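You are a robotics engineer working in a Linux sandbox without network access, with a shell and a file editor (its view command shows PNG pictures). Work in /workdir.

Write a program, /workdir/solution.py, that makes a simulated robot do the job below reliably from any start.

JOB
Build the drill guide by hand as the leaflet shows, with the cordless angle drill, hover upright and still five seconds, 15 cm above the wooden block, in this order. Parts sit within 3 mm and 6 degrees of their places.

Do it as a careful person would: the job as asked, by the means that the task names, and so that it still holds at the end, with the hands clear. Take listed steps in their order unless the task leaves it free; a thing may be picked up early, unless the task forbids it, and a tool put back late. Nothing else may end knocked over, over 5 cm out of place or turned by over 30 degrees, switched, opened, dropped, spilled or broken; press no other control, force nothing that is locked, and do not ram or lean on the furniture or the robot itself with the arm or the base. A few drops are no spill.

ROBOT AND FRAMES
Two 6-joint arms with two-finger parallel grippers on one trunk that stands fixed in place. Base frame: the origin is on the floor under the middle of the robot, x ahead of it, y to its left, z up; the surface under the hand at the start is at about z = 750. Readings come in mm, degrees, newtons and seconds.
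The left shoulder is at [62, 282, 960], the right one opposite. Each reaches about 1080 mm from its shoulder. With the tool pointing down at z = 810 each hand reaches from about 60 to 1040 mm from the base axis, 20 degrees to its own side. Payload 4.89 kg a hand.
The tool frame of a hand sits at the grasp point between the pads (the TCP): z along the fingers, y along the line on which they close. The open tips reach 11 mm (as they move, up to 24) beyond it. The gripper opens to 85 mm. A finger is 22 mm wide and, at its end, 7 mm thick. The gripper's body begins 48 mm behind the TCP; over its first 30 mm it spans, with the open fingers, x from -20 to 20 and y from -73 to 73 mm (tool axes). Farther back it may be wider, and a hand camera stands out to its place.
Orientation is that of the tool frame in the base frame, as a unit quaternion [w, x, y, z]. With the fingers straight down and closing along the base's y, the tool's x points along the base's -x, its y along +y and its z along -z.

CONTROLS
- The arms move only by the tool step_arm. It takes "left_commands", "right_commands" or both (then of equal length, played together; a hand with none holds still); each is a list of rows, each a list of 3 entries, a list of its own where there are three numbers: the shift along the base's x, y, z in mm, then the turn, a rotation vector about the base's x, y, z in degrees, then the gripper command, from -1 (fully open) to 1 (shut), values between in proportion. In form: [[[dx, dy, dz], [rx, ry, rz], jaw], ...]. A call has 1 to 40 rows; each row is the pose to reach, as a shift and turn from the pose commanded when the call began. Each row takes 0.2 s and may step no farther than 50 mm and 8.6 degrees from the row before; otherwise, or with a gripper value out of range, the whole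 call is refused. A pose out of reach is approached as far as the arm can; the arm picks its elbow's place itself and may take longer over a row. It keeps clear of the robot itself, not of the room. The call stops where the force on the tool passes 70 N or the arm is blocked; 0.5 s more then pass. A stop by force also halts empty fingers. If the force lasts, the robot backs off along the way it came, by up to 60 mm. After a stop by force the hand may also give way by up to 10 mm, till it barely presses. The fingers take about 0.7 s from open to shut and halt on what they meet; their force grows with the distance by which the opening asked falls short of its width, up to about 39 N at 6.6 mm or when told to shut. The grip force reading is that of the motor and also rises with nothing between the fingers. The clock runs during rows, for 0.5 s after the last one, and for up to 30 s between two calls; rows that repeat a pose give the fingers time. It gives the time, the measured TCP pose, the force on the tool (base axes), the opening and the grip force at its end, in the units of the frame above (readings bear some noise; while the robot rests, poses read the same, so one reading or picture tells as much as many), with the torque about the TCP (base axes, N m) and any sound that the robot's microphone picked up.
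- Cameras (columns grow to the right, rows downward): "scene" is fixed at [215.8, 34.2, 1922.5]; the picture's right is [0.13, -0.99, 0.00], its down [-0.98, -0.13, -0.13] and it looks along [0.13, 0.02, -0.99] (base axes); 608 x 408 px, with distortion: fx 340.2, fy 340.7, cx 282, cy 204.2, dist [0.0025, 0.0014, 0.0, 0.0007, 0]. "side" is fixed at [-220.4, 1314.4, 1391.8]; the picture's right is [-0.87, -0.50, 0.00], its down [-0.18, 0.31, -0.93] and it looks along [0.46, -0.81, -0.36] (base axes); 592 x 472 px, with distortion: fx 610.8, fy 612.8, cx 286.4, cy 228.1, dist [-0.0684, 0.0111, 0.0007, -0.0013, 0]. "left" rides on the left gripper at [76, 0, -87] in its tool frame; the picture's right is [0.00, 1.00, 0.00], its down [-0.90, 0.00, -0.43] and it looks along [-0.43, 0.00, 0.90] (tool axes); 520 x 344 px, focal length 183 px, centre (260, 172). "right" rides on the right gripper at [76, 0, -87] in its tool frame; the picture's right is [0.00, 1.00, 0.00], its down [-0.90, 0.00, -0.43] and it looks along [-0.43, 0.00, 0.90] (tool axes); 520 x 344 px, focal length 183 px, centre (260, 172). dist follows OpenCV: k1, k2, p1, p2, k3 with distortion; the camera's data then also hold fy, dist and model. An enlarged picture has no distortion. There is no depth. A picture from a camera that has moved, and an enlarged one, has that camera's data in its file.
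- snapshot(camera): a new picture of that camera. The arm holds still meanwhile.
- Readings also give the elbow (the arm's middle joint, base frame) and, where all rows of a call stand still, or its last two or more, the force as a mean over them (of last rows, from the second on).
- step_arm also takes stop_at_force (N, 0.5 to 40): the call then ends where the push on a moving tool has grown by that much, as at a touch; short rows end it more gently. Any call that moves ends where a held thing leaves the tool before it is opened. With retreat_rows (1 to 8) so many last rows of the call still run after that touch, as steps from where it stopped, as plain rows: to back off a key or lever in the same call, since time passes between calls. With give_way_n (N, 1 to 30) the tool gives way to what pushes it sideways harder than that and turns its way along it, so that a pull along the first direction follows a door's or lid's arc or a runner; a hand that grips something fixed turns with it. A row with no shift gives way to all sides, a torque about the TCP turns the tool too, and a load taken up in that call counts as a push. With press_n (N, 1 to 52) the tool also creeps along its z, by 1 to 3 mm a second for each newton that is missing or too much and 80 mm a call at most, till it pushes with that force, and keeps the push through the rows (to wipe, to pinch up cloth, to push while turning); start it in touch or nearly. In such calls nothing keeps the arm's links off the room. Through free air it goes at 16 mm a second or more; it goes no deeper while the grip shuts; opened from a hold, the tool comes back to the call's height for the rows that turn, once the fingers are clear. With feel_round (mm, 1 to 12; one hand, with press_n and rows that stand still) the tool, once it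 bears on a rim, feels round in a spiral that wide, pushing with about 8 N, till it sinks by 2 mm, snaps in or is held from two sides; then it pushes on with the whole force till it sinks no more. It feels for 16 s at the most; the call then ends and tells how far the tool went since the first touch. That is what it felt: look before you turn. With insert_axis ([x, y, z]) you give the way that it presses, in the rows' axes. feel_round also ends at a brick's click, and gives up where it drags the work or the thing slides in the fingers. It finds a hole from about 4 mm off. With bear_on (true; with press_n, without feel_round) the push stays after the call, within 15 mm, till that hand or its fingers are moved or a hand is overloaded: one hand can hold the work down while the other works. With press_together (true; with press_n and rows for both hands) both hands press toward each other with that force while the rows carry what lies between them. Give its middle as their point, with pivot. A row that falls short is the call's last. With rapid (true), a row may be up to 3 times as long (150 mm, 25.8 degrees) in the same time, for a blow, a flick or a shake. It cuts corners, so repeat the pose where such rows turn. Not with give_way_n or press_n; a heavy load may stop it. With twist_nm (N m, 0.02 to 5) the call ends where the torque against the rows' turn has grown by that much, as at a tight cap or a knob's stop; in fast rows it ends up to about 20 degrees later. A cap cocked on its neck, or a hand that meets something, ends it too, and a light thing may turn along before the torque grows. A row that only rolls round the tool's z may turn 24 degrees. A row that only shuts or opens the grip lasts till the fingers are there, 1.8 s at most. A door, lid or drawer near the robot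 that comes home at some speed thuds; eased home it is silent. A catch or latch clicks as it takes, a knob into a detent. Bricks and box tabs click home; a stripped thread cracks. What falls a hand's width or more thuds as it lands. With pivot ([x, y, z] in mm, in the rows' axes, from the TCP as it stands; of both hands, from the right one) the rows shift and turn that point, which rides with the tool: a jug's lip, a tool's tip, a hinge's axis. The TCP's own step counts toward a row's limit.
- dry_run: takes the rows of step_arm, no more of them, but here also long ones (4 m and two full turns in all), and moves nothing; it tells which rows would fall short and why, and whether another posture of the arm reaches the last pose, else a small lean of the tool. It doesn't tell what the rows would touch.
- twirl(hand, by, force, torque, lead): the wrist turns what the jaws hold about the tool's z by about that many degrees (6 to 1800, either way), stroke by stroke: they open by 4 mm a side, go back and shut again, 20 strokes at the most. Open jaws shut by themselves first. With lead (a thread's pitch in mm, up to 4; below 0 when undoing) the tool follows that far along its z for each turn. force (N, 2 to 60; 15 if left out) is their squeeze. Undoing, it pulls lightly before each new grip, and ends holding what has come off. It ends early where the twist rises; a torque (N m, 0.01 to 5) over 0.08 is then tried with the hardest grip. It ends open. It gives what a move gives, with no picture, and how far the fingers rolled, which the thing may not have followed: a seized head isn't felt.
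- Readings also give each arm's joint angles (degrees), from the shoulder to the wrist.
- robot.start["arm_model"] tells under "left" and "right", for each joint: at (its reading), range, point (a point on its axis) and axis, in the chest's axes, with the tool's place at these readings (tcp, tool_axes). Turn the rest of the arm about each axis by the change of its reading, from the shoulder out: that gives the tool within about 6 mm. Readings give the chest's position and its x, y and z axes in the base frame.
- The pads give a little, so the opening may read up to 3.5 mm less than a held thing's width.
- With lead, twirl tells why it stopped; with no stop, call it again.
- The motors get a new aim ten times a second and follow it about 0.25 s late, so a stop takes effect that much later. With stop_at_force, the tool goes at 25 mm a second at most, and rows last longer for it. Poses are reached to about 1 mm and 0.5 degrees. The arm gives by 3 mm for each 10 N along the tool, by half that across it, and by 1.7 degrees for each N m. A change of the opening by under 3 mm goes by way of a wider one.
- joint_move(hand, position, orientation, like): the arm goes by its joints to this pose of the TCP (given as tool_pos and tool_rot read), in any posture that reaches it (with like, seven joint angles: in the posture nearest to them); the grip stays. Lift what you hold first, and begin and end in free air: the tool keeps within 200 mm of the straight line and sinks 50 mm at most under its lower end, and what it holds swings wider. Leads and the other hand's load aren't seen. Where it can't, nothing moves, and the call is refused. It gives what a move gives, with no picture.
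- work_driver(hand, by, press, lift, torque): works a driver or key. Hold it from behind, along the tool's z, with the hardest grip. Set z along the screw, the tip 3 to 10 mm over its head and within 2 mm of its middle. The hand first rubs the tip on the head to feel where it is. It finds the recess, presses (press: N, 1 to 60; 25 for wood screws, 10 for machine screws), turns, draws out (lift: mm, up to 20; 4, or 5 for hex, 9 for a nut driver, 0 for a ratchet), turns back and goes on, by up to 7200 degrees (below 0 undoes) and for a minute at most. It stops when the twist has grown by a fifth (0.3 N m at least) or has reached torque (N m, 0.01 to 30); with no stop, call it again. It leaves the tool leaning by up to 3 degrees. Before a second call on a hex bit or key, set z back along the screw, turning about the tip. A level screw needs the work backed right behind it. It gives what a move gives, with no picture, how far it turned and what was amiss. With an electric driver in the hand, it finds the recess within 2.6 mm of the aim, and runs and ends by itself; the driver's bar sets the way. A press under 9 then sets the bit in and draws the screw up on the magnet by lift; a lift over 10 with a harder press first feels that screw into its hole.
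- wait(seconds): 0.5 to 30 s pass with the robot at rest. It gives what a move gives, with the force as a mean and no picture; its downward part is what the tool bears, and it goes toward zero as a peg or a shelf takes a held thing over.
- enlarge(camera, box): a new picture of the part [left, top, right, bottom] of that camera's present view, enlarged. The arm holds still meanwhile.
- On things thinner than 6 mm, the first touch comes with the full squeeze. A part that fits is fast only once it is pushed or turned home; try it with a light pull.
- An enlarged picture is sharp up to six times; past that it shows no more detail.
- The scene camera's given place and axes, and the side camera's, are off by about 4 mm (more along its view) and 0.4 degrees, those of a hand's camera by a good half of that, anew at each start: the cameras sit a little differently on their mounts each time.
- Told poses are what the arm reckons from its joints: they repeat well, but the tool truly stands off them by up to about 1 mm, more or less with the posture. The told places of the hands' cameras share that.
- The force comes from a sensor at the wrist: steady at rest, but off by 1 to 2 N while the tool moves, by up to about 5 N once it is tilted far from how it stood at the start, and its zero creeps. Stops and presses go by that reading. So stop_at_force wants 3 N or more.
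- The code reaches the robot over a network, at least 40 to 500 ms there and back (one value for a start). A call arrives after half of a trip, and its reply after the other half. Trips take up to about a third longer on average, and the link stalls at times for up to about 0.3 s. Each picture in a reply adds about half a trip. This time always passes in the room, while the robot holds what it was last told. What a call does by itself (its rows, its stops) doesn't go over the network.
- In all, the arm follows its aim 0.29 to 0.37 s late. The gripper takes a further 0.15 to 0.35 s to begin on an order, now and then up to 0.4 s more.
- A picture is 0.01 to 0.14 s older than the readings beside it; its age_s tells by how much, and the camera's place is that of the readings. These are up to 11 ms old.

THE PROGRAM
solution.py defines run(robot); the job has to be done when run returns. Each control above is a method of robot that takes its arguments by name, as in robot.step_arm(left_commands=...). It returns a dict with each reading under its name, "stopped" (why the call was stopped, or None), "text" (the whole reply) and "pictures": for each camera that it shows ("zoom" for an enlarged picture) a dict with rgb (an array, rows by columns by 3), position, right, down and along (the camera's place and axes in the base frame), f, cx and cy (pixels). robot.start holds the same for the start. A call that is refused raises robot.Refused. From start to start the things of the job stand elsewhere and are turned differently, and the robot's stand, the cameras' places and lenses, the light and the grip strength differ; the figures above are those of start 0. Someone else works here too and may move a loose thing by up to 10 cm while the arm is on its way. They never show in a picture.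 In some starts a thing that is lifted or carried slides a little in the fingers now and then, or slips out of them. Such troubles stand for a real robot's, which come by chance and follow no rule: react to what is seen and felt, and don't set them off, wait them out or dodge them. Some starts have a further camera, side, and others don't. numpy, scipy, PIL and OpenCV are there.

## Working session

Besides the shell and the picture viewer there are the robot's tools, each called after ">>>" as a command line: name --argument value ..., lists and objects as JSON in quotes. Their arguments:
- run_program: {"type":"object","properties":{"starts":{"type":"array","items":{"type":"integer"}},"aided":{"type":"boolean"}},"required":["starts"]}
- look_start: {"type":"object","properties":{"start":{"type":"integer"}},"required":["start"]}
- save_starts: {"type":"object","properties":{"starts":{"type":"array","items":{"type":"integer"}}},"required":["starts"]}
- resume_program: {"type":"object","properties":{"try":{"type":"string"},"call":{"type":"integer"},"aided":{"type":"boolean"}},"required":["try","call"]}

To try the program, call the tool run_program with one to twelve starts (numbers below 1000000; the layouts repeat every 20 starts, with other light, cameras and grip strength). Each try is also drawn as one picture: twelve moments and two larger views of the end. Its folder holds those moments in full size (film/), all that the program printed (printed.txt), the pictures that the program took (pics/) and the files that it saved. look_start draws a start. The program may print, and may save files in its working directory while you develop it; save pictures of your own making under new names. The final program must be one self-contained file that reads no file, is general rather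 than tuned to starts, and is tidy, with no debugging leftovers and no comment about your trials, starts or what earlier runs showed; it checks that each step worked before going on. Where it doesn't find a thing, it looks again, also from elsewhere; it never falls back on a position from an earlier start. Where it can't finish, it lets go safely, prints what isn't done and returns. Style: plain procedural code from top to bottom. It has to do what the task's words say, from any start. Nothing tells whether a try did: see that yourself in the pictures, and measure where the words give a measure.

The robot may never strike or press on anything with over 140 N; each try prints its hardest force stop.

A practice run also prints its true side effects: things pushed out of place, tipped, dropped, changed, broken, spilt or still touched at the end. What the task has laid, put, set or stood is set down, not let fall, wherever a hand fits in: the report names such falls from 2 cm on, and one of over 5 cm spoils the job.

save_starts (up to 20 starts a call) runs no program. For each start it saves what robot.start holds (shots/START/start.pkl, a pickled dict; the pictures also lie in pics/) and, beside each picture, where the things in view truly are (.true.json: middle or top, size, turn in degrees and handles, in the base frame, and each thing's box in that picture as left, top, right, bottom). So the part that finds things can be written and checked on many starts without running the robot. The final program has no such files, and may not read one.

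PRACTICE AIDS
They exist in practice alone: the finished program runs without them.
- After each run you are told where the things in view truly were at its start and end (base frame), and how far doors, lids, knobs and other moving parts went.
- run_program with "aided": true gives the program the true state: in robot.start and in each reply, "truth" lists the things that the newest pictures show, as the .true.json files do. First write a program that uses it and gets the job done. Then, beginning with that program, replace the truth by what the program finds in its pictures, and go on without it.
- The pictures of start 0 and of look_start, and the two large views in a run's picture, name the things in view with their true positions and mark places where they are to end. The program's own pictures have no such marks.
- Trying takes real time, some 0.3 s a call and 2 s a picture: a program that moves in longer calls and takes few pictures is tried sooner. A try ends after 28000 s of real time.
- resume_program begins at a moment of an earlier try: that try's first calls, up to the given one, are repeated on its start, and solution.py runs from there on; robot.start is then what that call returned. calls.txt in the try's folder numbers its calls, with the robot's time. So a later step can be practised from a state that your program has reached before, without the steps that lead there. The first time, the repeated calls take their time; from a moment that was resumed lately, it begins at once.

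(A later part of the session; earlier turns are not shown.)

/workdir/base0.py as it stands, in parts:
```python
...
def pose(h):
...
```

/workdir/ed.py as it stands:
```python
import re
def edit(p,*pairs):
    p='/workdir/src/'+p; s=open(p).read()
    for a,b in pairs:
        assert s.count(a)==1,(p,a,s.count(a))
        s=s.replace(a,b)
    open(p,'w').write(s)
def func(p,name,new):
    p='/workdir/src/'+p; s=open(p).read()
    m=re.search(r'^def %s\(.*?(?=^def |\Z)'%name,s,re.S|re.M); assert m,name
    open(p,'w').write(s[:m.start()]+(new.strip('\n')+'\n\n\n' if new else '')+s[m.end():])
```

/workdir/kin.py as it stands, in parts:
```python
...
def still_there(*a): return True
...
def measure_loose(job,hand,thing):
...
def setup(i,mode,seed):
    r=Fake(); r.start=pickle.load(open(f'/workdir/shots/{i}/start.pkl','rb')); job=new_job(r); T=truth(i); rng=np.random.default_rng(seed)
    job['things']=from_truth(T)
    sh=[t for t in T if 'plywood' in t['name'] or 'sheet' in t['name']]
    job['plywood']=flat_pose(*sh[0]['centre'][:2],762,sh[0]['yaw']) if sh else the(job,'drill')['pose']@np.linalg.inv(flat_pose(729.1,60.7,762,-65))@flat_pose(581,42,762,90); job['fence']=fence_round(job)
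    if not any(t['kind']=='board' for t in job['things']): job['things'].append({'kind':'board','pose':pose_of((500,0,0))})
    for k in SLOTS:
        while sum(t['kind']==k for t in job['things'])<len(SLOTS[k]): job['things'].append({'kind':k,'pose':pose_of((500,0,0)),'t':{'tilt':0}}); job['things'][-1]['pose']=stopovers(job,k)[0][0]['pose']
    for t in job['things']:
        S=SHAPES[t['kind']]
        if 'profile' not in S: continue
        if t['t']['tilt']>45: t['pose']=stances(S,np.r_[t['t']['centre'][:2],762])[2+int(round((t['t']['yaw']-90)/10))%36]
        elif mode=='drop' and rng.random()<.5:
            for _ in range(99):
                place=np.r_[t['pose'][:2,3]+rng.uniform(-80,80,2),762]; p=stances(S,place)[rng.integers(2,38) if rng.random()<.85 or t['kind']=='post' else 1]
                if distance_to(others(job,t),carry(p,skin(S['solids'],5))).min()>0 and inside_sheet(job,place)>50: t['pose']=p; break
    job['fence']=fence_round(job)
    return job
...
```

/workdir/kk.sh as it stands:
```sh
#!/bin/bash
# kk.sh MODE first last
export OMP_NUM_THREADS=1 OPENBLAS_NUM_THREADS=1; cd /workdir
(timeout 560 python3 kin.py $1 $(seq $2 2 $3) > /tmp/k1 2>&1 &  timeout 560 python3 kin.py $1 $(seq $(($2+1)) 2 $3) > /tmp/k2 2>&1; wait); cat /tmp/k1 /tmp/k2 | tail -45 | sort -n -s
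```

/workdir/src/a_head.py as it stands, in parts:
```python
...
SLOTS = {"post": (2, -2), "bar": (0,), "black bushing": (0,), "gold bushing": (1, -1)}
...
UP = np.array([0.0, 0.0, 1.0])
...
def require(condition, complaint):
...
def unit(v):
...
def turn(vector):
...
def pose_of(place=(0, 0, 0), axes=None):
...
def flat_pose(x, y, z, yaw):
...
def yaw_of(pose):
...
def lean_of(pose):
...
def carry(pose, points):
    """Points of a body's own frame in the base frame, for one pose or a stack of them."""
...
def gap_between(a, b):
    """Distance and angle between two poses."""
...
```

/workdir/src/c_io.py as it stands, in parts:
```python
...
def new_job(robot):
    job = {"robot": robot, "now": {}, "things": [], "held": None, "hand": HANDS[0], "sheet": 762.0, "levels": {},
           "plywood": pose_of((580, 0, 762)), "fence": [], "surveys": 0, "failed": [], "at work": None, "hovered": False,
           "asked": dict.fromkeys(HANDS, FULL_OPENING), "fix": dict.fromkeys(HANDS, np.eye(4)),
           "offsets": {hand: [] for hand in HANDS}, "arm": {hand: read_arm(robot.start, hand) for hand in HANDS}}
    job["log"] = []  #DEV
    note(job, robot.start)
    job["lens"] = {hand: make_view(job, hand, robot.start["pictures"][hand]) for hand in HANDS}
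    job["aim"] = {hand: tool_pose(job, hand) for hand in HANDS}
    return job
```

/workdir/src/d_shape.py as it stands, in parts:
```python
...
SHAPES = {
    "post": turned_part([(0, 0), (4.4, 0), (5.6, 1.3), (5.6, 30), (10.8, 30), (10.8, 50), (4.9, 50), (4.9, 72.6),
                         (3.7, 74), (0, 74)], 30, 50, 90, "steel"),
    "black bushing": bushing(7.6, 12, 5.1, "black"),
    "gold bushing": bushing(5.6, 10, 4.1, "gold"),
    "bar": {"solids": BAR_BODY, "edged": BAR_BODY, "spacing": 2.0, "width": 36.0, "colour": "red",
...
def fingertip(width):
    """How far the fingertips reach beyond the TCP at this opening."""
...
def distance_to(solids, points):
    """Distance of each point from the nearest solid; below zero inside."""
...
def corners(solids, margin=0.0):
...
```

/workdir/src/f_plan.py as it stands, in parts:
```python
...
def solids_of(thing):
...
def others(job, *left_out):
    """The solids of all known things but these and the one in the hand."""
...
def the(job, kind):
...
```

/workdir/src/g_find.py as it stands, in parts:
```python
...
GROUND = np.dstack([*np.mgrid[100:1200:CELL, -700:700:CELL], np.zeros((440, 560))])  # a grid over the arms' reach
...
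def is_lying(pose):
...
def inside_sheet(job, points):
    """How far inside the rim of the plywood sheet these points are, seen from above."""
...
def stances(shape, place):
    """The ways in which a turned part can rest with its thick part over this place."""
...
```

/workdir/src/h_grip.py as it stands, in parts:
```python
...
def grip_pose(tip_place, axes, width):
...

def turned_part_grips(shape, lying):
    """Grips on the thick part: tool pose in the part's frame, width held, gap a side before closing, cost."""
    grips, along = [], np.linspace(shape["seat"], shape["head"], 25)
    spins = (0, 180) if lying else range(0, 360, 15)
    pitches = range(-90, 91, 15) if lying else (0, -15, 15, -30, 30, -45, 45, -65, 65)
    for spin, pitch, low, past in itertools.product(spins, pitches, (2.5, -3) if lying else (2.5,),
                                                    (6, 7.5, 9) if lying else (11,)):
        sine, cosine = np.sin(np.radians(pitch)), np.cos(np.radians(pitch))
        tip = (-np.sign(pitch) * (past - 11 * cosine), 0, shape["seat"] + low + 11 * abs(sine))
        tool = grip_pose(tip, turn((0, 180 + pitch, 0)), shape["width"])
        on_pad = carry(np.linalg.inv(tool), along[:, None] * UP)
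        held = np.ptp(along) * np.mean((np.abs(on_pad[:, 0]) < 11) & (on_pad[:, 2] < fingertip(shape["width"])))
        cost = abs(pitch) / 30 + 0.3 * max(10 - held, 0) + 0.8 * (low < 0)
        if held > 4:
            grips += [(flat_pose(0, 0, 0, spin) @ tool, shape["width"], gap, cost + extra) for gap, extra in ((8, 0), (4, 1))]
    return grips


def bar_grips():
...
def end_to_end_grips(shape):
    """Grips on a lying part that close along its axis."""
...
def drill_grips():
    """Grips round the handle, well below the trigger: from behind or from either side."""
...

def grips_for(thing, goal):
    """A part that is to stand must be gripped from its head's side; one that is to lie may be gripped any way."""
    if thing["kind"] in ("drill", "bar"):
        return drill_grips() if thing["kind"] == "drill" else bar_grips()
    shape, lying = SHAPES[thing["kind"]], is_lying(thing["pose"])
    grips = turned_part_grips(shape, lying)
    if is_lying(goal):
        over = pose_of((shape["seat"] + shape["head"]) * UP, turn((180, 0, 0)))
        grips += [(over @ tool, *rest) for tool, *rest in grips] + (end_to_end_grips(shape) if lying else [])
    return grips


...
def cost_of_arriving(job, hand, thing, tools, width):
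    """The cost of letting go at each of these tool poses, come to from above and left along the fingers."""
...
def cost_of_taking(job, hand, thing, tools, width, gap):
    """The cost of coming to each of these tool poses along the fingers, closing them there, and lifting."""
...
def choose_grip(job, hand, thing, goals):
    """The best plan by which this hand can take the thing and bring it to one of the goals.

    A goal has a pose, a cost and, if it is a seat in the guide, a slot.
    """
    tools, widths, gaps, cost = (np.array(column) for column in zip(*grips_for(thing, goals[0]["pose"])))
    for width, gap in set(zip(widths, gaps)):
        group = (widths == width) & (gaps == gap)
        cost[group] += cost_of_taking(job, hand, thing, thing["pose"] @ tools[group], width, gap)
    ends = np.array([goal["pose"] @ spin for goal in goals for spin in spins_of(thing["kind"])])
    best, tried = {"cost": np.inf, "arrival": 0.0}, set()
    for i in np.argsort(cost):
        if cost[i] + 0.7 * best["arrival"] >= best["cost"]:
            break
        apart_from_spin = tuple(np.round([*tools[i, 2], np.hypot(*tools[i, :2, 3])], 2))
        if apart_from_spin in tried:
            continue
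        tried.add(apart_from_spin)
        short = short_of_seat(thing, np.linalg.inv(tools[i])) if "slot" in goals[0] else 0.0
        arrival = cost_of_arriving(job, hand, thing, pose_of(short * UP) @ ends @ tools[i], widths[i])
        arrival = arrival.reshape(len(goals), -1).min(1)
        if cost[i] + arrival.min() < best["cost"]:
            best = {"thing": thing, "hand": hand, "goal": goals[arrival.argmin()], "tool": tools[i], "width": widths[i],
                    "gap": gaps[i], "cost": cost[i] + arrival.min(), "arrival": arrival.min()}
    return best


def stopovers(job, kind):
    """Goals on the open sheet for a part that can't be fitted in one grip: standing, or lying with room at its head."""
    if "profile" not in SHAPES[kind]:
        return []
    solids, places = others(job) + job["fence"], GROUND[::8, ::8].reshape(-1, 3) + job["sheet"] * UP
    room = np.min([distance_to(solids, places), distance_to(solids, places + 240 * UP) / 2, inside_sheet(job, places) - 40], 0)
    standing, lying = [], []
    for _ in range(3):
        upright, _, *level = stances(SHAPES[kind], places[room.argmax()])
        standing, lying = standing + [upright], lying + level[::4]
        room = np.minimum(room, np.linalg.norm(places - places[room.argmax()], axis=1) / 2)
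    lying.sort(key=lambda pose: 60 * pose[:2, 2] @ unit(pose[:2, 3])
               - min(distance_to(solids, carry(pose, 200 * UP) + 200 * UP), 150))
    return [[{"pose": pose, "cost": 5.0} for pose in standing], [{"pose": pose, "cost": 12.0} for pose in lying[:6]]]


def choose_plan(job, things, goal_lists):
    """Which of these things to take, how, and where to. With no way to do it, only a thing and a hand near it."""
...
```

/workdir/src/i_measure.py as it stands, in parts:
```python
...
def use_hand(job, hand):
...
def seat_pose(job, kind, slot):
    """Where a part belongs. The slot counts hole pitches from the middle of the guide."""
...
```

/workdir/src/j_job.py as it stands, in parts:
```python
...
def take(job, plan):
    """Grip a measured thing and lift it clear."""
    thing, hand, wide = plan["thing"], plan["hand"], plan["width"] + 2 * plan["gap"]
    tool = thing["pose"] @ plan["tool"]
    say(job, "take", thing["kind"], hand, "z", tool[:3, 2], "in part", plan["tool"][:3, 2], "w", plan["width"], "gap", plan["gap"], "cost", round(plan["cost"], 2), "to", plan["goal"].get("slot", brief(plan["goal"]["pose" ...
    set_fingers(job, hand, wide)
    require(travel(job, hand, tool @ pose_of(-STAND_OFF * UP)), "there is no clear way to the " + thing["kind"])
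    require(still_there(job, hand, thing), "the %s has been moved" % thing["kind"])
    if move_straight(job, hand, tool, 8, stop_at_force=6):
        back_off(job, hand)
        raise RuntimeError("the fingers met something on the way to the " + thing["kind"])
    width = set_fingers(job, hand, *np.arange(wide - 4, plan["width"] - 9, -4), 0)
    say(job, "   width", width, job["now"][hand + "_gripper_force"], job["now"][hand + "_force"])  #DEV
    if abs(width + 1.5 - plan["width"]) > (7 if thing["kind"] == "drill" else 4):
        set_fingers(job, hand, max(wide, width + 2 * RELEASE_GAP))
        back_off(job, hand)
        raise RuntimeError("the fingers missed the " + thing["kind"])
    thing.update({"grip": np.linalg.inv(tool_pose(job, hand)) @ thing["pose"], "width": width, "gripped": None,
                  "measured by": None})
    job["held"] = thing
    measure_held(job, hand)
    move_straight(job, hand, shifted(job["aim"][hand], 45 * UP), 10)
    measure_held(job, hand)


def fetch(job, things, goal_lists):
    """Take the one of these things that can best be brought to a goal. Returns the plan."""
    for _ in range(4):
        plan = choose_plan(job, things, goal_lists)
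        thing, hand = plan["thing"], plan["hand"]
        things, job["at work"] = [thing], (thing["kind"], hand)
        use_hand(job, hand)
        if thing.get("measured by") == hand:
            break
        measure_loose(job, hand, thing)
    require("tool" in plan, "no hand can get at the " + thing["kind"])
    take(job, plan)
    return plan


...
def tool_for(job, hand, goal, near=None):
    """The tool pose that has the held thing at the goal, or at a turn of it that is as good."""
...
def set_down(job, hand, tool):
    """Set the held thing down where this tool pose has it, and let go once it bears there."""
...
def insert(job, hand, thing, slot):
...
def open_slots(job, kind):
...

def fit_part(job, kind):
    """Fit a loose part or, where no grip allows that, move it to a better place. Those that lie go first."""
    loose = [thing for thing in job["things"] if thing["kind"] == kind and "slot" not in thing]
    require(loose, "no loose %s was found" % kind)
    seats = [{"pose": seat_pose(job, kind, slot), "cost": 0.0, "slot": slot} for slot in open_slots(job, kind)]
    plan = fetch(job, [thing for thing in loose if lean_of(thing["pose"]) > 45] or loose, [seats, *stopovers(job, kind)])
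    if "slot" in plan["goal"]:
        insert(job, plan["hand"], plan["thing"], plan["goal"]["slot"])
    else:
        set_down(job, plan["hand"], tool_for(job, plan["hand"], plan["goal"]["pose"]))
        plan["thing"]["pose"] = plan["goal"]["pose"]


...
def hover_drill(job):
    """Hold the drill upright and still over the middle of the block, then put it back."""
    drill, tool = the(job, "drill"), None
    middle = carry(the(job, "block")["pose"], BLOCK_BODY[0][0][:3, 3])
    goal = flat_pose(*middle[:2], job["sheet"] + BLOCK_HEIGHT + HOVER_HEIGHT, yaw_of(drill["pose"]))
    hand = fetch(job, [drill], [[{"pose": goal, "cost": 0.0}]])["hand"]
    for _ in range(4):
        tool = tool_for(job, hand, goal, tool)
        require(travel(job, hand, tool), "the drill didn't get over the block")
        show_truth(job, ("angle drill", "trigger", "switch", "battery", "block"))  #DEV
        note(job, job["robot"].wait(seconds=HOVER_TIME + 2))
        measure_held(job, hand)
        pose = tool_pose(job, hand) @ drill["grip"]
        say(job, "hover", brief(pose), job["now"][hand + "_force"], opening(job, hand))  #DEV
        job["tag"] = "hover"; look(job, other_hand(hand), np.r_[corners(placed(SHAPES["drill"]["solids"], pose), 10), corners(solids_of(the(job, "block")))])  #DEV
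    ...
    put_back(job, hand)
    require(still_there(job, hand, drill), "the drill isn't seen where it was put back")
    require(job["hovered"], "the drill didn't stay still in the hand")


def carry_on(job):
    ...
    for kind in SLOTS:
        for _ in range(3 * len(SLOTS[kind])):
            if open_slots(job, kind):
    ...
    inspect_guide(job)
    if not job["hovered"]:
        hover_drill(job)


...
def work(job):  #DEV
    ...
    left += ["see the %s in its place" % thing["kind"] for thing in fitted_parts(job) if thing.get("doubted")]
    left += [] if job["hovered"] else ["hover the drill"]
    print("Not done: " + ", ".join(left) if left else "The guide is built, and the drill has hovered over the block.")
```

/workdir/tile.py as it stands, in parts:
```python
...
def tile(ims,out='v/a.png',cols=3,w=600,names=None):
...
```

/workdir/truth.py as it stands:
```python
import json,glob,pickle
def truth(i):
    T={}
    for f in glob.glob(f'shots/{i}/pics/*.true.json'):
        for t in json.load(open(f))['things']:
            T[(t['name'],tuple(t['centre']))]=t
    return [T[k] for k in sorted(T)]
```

View /workdir/v/a.png

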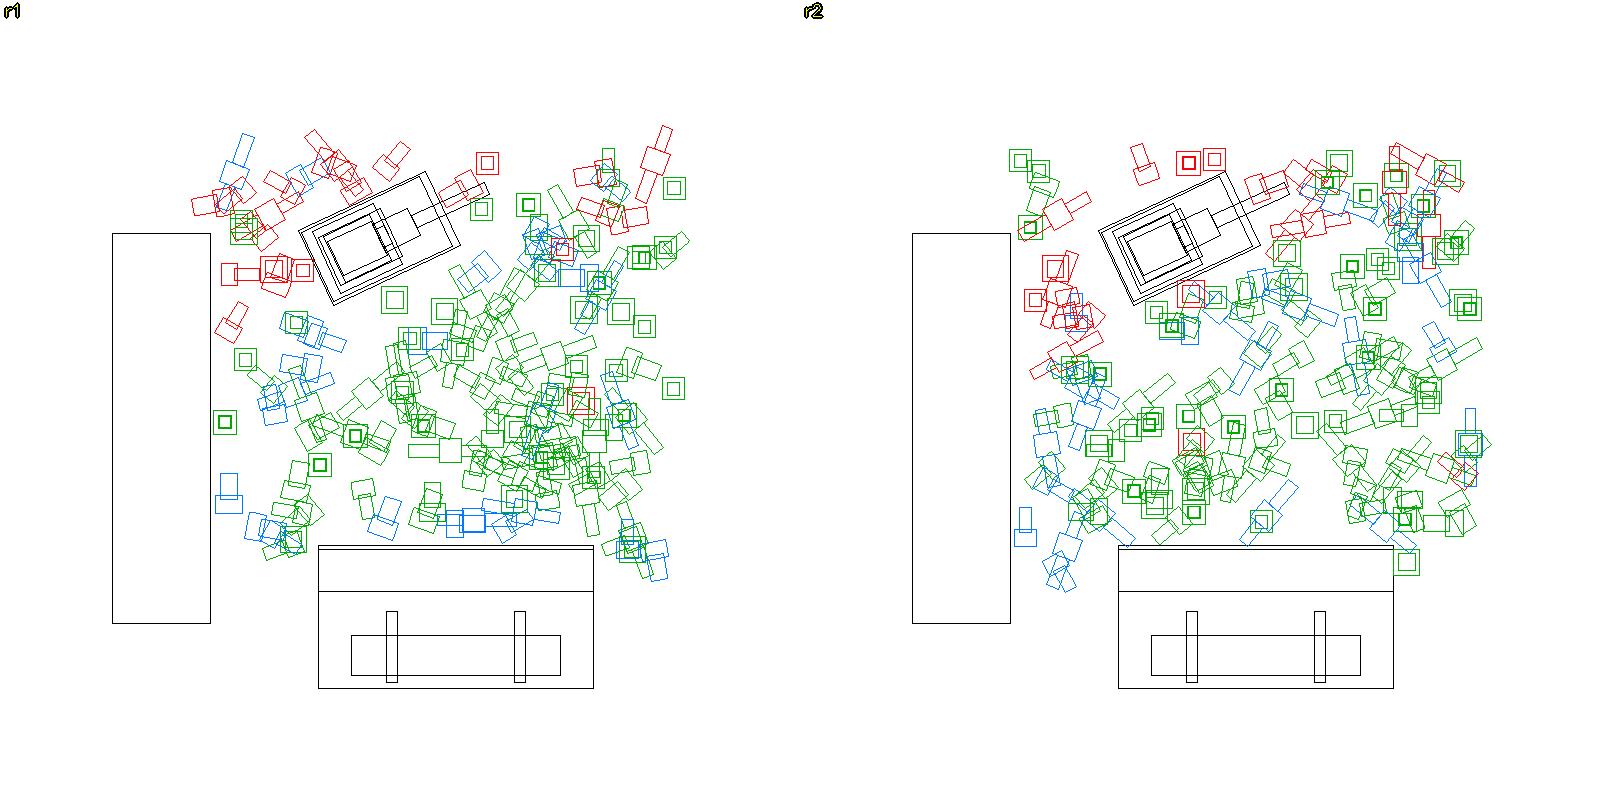

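```bash
cd /workdir && python3 - <<'E'
import sys; sys.path.insert(0,'/workdir')
from ed import *
func('h_grip.py','turned_part_grips','''
def turned_part_grips(shape, lying, pasts):
    """Grips on the thick part: tool pose in the part's frame, width held, gap a side before closing, cost.

    The pads come down to a height above the shoulder, and reach a distance past the axis.
    """
    grips, width, along = [], shape["width"], np.linspace(shape["seat"], shape["head"], 25)
    spins = (0, 180) if lying else range(0, 360, 15)
    pitches = range(-90, 91, 15) if lying else (0, -15, 15, -30, 30, -45, 45, -65, 65)
    for spin, pitch, above, past in itertools.product(spins, pitches, (2.5, -3) if lying else (2.5,), pasts):
        sine, cosine = np.sin(np.radians(pitch)), np.cos(np.radians(pitch))
        tip = (-np.sign(pitch) * (past - 11 * cosine), 0, shape["seat"] + above + 11 * abs(sine))
        tool = flat_pose(0, 0, 0, spin) @ grip_pose(tip, turn((0, 180 + pitch, 0)), width)
        on_pad = carry(np.linalg.inv(tool), along[:, None] * UP)
        held = np.ptp(along) * np.mean((np.abs(on_pad[:, 0]) < 11) & (on_pad[:, 2] < fingertip(width)))
        cost = abs(pitch) / 30 + 0.3 * max(10 - held, 0) + 0.8 * (above < 0)
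        if held > 4:
            grips += [(tool, width, 8, cost), (tool, width, 4, cost + 1)]
    return grips
''')
func('h_grip.py','grips_for','''
def grips_for(thing, goal):
    """A part that is to stand must be gripped from its head's side; one that is to lie may be gripped any way."""
    if thing["kind"] in ("drill", "bar"):
        return drill_grips() if thing["kind"] == "drill" else bar_grips()
    shape, lying = SHAPES[thing["kind"]], is_lying(thing["pose"])
    if not is_lying(goal):
        return turned_part_grips(shape, lying, (6, 7.5, 9) if lying else (11,))
    grips, over = turned_part_grips(shape, lying, (7,)), pose_of((shape["seat"] + shape["head"]) * UP, turn((180, 0, 0)))
    return grips + [(over @ tool, *rest) for tool, *rest in grips] + (end_to_end_grips(shape) if lying else [])
''')
edit('h_grip.py',('''        cost[group] += cost_of_taking(job, hand, thing, thing["pose"] @ tools[group], width, gap)
''','''        cost[group] += cost_of_taking(job, hand, thing, thing["pose"] @ tools[group], width, gap)
        if thing["kind"] == "drill" and job["drill's place"] is not None:
            cost[group] += cost_of_arriving(job, hand, thing, job["drill's place"] @ tools[group], width + gap)
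'''))
func('h_grip.py','stopovers','''
def open_places(job, solids):
    """Places on the sheet, and how much room there is round each."""
    places = GROUND[::8, ::8].reshape(-1, 3) + job["sheet"] * UP
    room = [distance_to(solids, places), distance_to(solids, places + 240 * UP) / 2, inside_sheet(job, places) - 30]
    return places, np.min(room, axis=0)


def stopovers(job, kind):
    """Goals on the open sheet for a part that can't be fitted in one grip: standing, or lying with room at its head."""
    if "profile" not in SHAPES[kind]:
        return []
    solids, standing, lying = others(job) + job["fence"], [], []
    places, room = open_places(job, solids)
    for _ in range(3):
        upright, _, *level = stances(SHAPES[kind], places[room.argmax()])
        standing, lying = standing + [upright], lying + level[::4]
        room = np.minimum(room, np.linalg.norm(places - places[room.argmax()], axis=1) / 2)
    lying.sort(key=lambda pose: 60 * pose[:2, 2] @ unit(pose[:2, 3])
               - min(distance_to(solids, carry(pose, 200 * UP) + 200 * UP), 150))
    return [[{"pose": pose, "cost": 5.0} for pose in standing], [{"pose": pose, "cost": 12.0} for pose in lying[:6]]]


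def places_aside(job, drill):
    """Goals at which the drill can stand for a while, far from the loose parts and the guide."""
    places, room = open_places(job, others(job, drill))
    busy = [thing["pose"][:3, 3] for thing in job["things"] if thing["kind"] not in ("drill", "board")]
    merit = np.min([np.linalg.norm(places - place, axis=1) for place in busy], axis=0) - 50 * np.maximum(82 - room, 0)
    goals = []
    while len(goals) < 3 and merit.max() > 0:
        goals.append({"pose": pose_of(places[merit.argmax()]), "cost": 3.0 * len(goals)})
        merit[np.linalg.norm(places - places[merit.argmax()], axis=1) < 90] = 0
    return [[goal] for goal in goals]
''')
func('j_job.py','fetch','''
def study(job, things, goal_lists):
    """Choose the one of these things that can best be brought to a goal, measure it, and return the plan."""
    for _ in range(4):
        plan = choose_plan(job, things, goal_lists)
        thing, hand = plan["thing"], plan["hand"]
        things, job["at work"] = [thing], (thing["kind"], hand)
        use_hand(job, hand)
        if thing.get("measured by") == hand:
            break
        measure_loose(job, hand, thing)
    return plan
''')
edit('j_job.py',('''    thing, hand, wide = plan["thing"], plan["hand"], plan["width"] + 2 * plan["gap"]
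    tool = thing["pose"] @ plan["tool"]
''','''    thing, hand = plan["thing"], plan["hand"]
    require("tool" in plan, "no hand can get at the " + thing["kind"])
    tool, wide = thing["pose"] @ plan["tool"], plan["width"] + 2 * plan["gap"]
'''),('''    hand = fetch(job, [drill], [[{"pose": goal, "cost": 0.0}]])["hand"]
''','''    take(job, study(job, [drill], [[{"pose": goal, "cost": 0.0}]]))
    hand = job["hand"]
    if job["drill's place"] is not None:
        drill["pose"] = job["drill's place"]
'''),('''    require(still_there(job, hand, drill), "the drill isn't seen where it was put back")
''','''    job["drill's place"] = None
    require(still_there(job, hand, drill), "the drill isn't seen where it was put back")
'''),('''    if not job["hovered"]:
        hover_drill(job)''','''    if not job["hovered"] or job["drill's place"] is not None:
        hover_drill(job)'''),
('''    left += [] if job["hovered"] else ["hover the drill"]
''','''    left += [] if job["hovered"] else ["hover the drill"]
    left += [] if job["drill's place"] is None else ["put the drill back"]
'''))
func('j_job.py','fit_part','''
def carry_out(job, plan):
    hand, thing, goal = plan["hand"], plan["thing"], plan.get("goal")
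    take(job, plan)
    if "slot" in goal:
        insert(job, hand, thing, goal["slot"])
    else:
        set_down(job, hand, tool_for(job, hand, goal["pose"]))
        thing["pose"] = goal["pose"] @ flat_pose(0, 0, 0, yaw_of(thing["pose"]) if thing["kind"] == "drill" else 0)


def fit_part(job, kind):
    """Fit a loose part; those that lie go first. Where no grip allows that, move it, or the drill beside it."""
    loose = [thing for thing in job["things"] if thing["kind"] == kind and "slot" not in thing]
    require(loose, "no loose %s was found" % kind)
    loose = [thing for thing in loose if lean_of(thing["pose"]) > 45] or loose
    seats = [{"pose": seat_pose(job, kind, slot), "cost": 0.0, "slot": slot} for slot in open_slots(job, kind)]
    goal_lists, drill = [seats, *stopovers(job, kind)], the(job, "drill")
    by_drill = job["drill's place"] is None and all(gap_between(thing["pose"], drill["pose"])[0] < 300 for thing in loose)
    if by_drill and (len(job["failed"]) > 2 or "tool" not in choose_plan(job, loose, goal_lists)):
        plan = study(job, [drill], places_aside(job, drill))
        job["drill's place"] = drill["pose"]
    else:
        plan = study(job, loose, goal_lists)
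    if "tool" in plan or not by_drill:
        carry_out(job, plan)
''')
edit('j_job.py',('range(3 * len(SLOTS[kind]))','range(2 + 3 * len(SLOTS[kind]))'))
edit('c_io.py',('"failed": [], "at work": None, "hovered": False,','"failed": [], "at work": None,\n           "hovered": False, "drill\'s place": None,'))
s=open('kin.py').read()
s=s.replace("'pose':pose_of((500,0,0))","'pose':the(job,'drill')['pose']@np.linalg.inv(flat_pose(729.1,60.7,762,-65))@flat_pose(385,-10,762,-90)")
open('kin.py','w').write(s)
E
./kk.sh drop 20 59 | cut -c1-250; python3 kin.py plain 4
```

```text
20 cpu 18 sim 410 OK posR4.6 posR1.7 barL0.3 blaL7.7>lie blaR4.3 golL10.8 golL1.1 driL3.3 [] 0
21 cpu 15 sim 335 OK posL7.2 posL4.3 barL0.9 blaL0.9 golL1.0 golL2.7 driL3.2 [] 0
22 cpu 4 sim 127 FAIL driL3.5 ['#1 TROUBLE no hand can get at the post', '#1 TROUBLE no hand can get at the post'] 0
23 cpu 11 sim 229 FAIL posR4.8>lie posL4.2 driR2.9 ['#1 TROUBLE there is no clear way to set the drill down', '#1 TROUBLE no hand can get at the post'] 1
24 cpu 26 sim 511 OK posL5.7>lie posL4.1 posL5.0>lie posR4.4 barR1.2 blaR7.8>lie blaR4.8 golR1.0 driR2.9 golL2.4 driL3.3 [] 0
25 cpu 19 sim 396 FAIL posL4.1 posL5.7>lie posL3.9 barL0.8 blaL5.6>lie blaL4.7 golL12.4 driL2.7 ['#1 TROUBLE no hand can get at the gold bushing', '#1 TROUBLE no hand can get at the gold bushing'] 0
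26 cpu 22 sim 356 FAIL posR3.4>lie posR4.6 posL0.8 barL1.1 blaL5.5 driL3.8 ['#1 TROUBLE there is no clear way to set the drill down', '#1 TROUBLE no hand can get at the gold bushing'] 1
27 cpu 17 sim 422 OK posL4.3 posL1.0 barL0.9 blaL2.2 driR2.6 golR11.1>lie golR4.7 golR1.4 driR2.6 [] 0
28 cpu 17 sim 387 OK posL6.9>lie posL4.3 posL1.1 barR8.4 blaR1.3 golR1.4 golR2.4 driR2.7 [] 0
29 cpu 21 sim 372 FAIL posL0.9 posL1.2 barL0.2 blaL6.2>lie blaL5.2 golR5.1 driR3.0 ['#1 TROUBLE no hand can get at the gold bushing', '#1 TROUBLE no hand can get at the gold bushing'] 0
30 cpu 19 sim 337 OK posR4.0 posR2.1 barR0.6 blaR5.7 golL8.3 golL1.0 driL3.3 [] 0
31 cpu 26 sim 431 OK posL6.9>lie posL4.4 posL1.8 barL0.6 blaL2.2 golL6.9 golL5.0>lie golL7.5 driL3.5 [] 0
32 cpu 20 sim 388 OK posL1.0 posL1.3 barL0.3 blaL7.3>lie blaL5.2 golL2.4 golL3.0 driL3.3 [] 0
33 cpu 24 sim 426 OK posL4.6>lie posL6.8 posL0.8 barL1.1 blaL8.1>lie blaR4.4 golR5.0 golR3.4 driR2.6 [] 0
34 cpu 16 sim 335 OK posL0.8 posL0.9 barL1.2 blaL5.5 golL1.0 golL1.1 driL3.4 [] 0
35 cpu 20 sim 354 OK posL8.6 posL0.9 barL1.5 blaL9.5 golL5.2 golL2.3 driR2.6 [] 0
36 cpu 12 sim 240 FAIL posL4.4 posL1.4 barL0.3 driL3.3 ['#1 TROUBLE there is no clear way to set the drill down', '#1 TROUBLE no hand can get at the black bushing'] 1
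37 cpu 22 sim 381 OK posL5.2 posL6.4 barL0.9 blaL0.9 golR10.9 golL1.1 driL3.2 [] 0
38 cpu 13 sim 284 FAIL posL7.3 driR3.0 posL7.2 barL0.6 ['#1 TROUBLE no hand can get at the black bushing', '#1 TROUBLE no hand can get at the black bushing'] 0
39 cpu 20 sim 420 OK posR6.3>lie posR8.0>lie posR5.3 posR1.3 barR0.6 blaR1.5 golR5.5 golR1.2 driR2.6 [] 0
40 cpu 16 sim 425 OK posR4.6 driR2.9 posR7.6>lie posL3.9 barL0.3 blaL1.8 golL1.1 golL1.1 driL3.3 [] 0
41 cpu 16 sim 380 OK posL0.8 posL5.1 barL0.9 blaL0.9 golL8.0>lie golR4.5 golL1.0 driL3.2 [] 0
42 cpu 3 sim 131 FAIL driR2.6 ['#1 TROUBLE no hand can get at the post', '#1 TROUBLE no hand can get at the post'] 0
43 cpu 16 sim 386 OK posL4.2 posL1.5 barL1.1 blaL1.8 golL7.3>lie golR4.8 golR2.6 driR2.6 [] 0
44 cpu 13 sim 239 FAIL posR5.8 posR1.4 barR1.2 driR2.9 ['#1 TROUBLE no hand can get at the black bushing', '#1 TROUBLE no hand can get at the black bushing'] 0
45 cpu 14 sim 313 OK posL0.7 posL1.5 barL0.8 blaL1.8 golL1.1 golL2.4 driL2.6 [] 0
46 cpu 25 sim 348 FAIL posL5.1 posR3.3>lie posR4.0>lie posR8.1 barL1.1 blaL0.9 ['#1 TROUBLE no hand can get at the gold bushing', '#1 TROUBLE no hand can get at the gold bushing'] 0
47 cpu 18 sim 346 OK posL0.8 posL1.1 barL0.9 blaL2.2 golR5.3 golR1.6 driR2.6 [] 0
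48 cpu 16 sim 334 OK posL0.9 posL1.2 barR8.4 blaR5.1 golR1.4 golR2.4 driR2.7 [] 0
49 cpu 18 sim 448 OK posL0.9 posL1.2 barL0.2 blaL9.1>lie blaL4.5 golL5.5 driL3.3 golL5.6 driL3.3 [] 0
50 cpu 19 sim 374 OK posL6.3>lie posL8.9 posL0.8 barL0.3 blaL1.6 golL1.0 golL2.4 driL3.3 [] 0
51 cpu 19 sim 380 OK posL0.9 posL1.7 barL0.6 blaL2.2 golL5.8 golL5.0>lie golL7.5 driL3.5 [] 0
52 cpu 21 sim 415 OK posR4.4 posR3.5>lie posL5.1 barL0.3 blaL1.0 golL2.4 golL3.0 driL3.3 [] 0
53 cpu 13 sim 285 FAIL posL13.6 posL7.0>lie posL5.4 barL1.1 driR3.1 ['#1 TROUBLE there is no clear way to set the drill down', '#1 TROUBLE no hand can get at the black bushing'] 1
54 cpu 18 sim 409 OK posL0.8 posL0.9 barL1.2 blaL5.7>lie blaL4.4 golL5.9 golL8.4>lie golL5.9 driL3.4 [] 0
55 cpu 20 sim 417 OK posL4.6>lie posR11.2 posL0.9 barL1.5 blaL5.6 golL5.2 golL1.1 driR2.6 [] 0
56 cpu 18 sim 369 FAIL posL5.1>lie posL4.1 posL0.9 barL0.3 blaL1.0 golL5.4 driL3.3 ['#1 TROUBLE there is no clear way to set the drill down', '#1 TROUBLE no hand can get at the gold bushing'] 1
57 cpu 19 sim 351 OK posL6.7 posL1.8 barL0.9 blaL0.9 golL5.5 golR10.0 driR2.6 [] 0
58 cpu 18 sim 313 FAIL posL5.2>lie posL4.2 posL0.9 barL0.6 blaL6.4>lie blaL5.3 ['#1 TROUBLE no hand can get at the gold bushing', '#1 TROUBLE no hand can get at the gold bushing'] 0
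59 cpu 18 sim 418 OK posR8.1>lie posL4.4 posL0.8 barL0.3 blaR1.5 golL5.9 golL1.4 driL3.4 [] 0
4 cpu 16 sim 381 OK posL0.9 posL1.3 barL0.9 blaR1.1 golR1.0 driR2.9 golL2.4 driL3.3 [] 0
```

```bash
cd /workdir && export OMP_NUM_THREADS=1; python3 -u t12.py 23 26 36 53 2>&1 & cat > t14.py <<'E'
from kin import *
from tile import tile
ims=[]
for s in map(int,sys.argv[1:]):
    job=setup(s%20,'drop' if s>19 else 'plain',s); job['things']=[t for t in job['things'] if t['kind']!='drill']
    for t in job['things']:
        if 'profile' in SHAPES[t['kind']] and lean_of(t['pose'])>45 and 'tool' not in choose_plan(job,[t],stopovers(job,t['kind'])):
            im=np.full((240,240,3),255,np.uint8); c=t['pose'][:2,3]
            def poly(sol,col):
                p=(120-(corners([sol])[:,:2]-c)[:,::-1]*1).astype(np.int32); cv2.polylines(im,[cv2.convexHull(p)],True,col,1)
            for f in job['fence']: poly(f,(200,200,200))
            for sol in others(job,t): poly(sol,(0,0,0))
            for sol in solids_of(t): poly(sol,(0,0,255))
            ims.append(im)
tile(ims,cols=6,w=240)
E
python3 t14.py 22 23 25 26 29 36 38 42 44 46 53 56 58; wait
```

```text
23
right [ 718. -121.  931.] [ 0.78  0.37 -0.5 ] -> [ 790. -340.  931.] [ 0.75 -0.43 -0.5 ] [[9.0, 36.0, 114.0, 209.0, 76.0, -8.0], [5.0, 40.0, 104.0, 198.0, 120.0, 19.0]] {'play': [46.0, 41.0], 'self': [86.0, 39.0], 'limb': [83.0, 60.0], 'body': [83.0, 113.0], 'link': [117.0, 103.0], 'fing': [116.0, 83.0], 'load': [17.0, -8.0]}
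26
left [718.  80. 931.] [ 0.78  0.37 -0.5 ] -> [ 544. -138.  931.] [ 0.84 -0.22 -0.5 ] [[30.0, 42.0, 96.0, 183.0, 135.0, 36.0], [47.0, 40.0, 104.0, 199.0, 118.0, 18.0]] {'play': [26.0, 43.0], 'self': [29.0, 41.0], 'limb': [55.0, 83.0], 'body': [113.0, 75.0], 'link': [91.0, 98.0], 'fing': [103.0, 95.0], 'load': [37.0, -7.0]}
36
left [668. -21. 931.] [ 0.78  0.37 -0.5 ] -> [ 744. -238.  931.] [ 0.84 -0.22 -0.5 ] [[40.0, 44.0, 89.0, 170.0, 142.0, 47.0], [41.0, 61.0, 60.0, 178.0, 113.0, 14.0]] {'play': [19.0, 44.0], 'self': [31.0, 46.0], 'limb': [81.0, 81.0], 'body': [81.0, 113.0], 'link': [117.0, 98.0], 'fing': [116.0, 84.0], 'load': [37.0, -6.0]}
53
right [668.  79. 931.] [ 0.78  0.37 -0.5 ] -> [ 750. -140.  931.] [ 0.75 -0.43 -0.5 ] [[31.0, 42.0, 101.0, 203.0, 95.0, 3.0], [25.0, 43.0, 95.0, 183.0, 135.0, 36.0]] {'play': [59.0, 26.0], 'self': [65.0, 29.0], 'limb': [72.0, 45.0], 'body': [93.0, 113.0], 'link': [81.0, 98.0], 'fing': [82.0, 79.0], 'load': [36.0, -8.0]}
```

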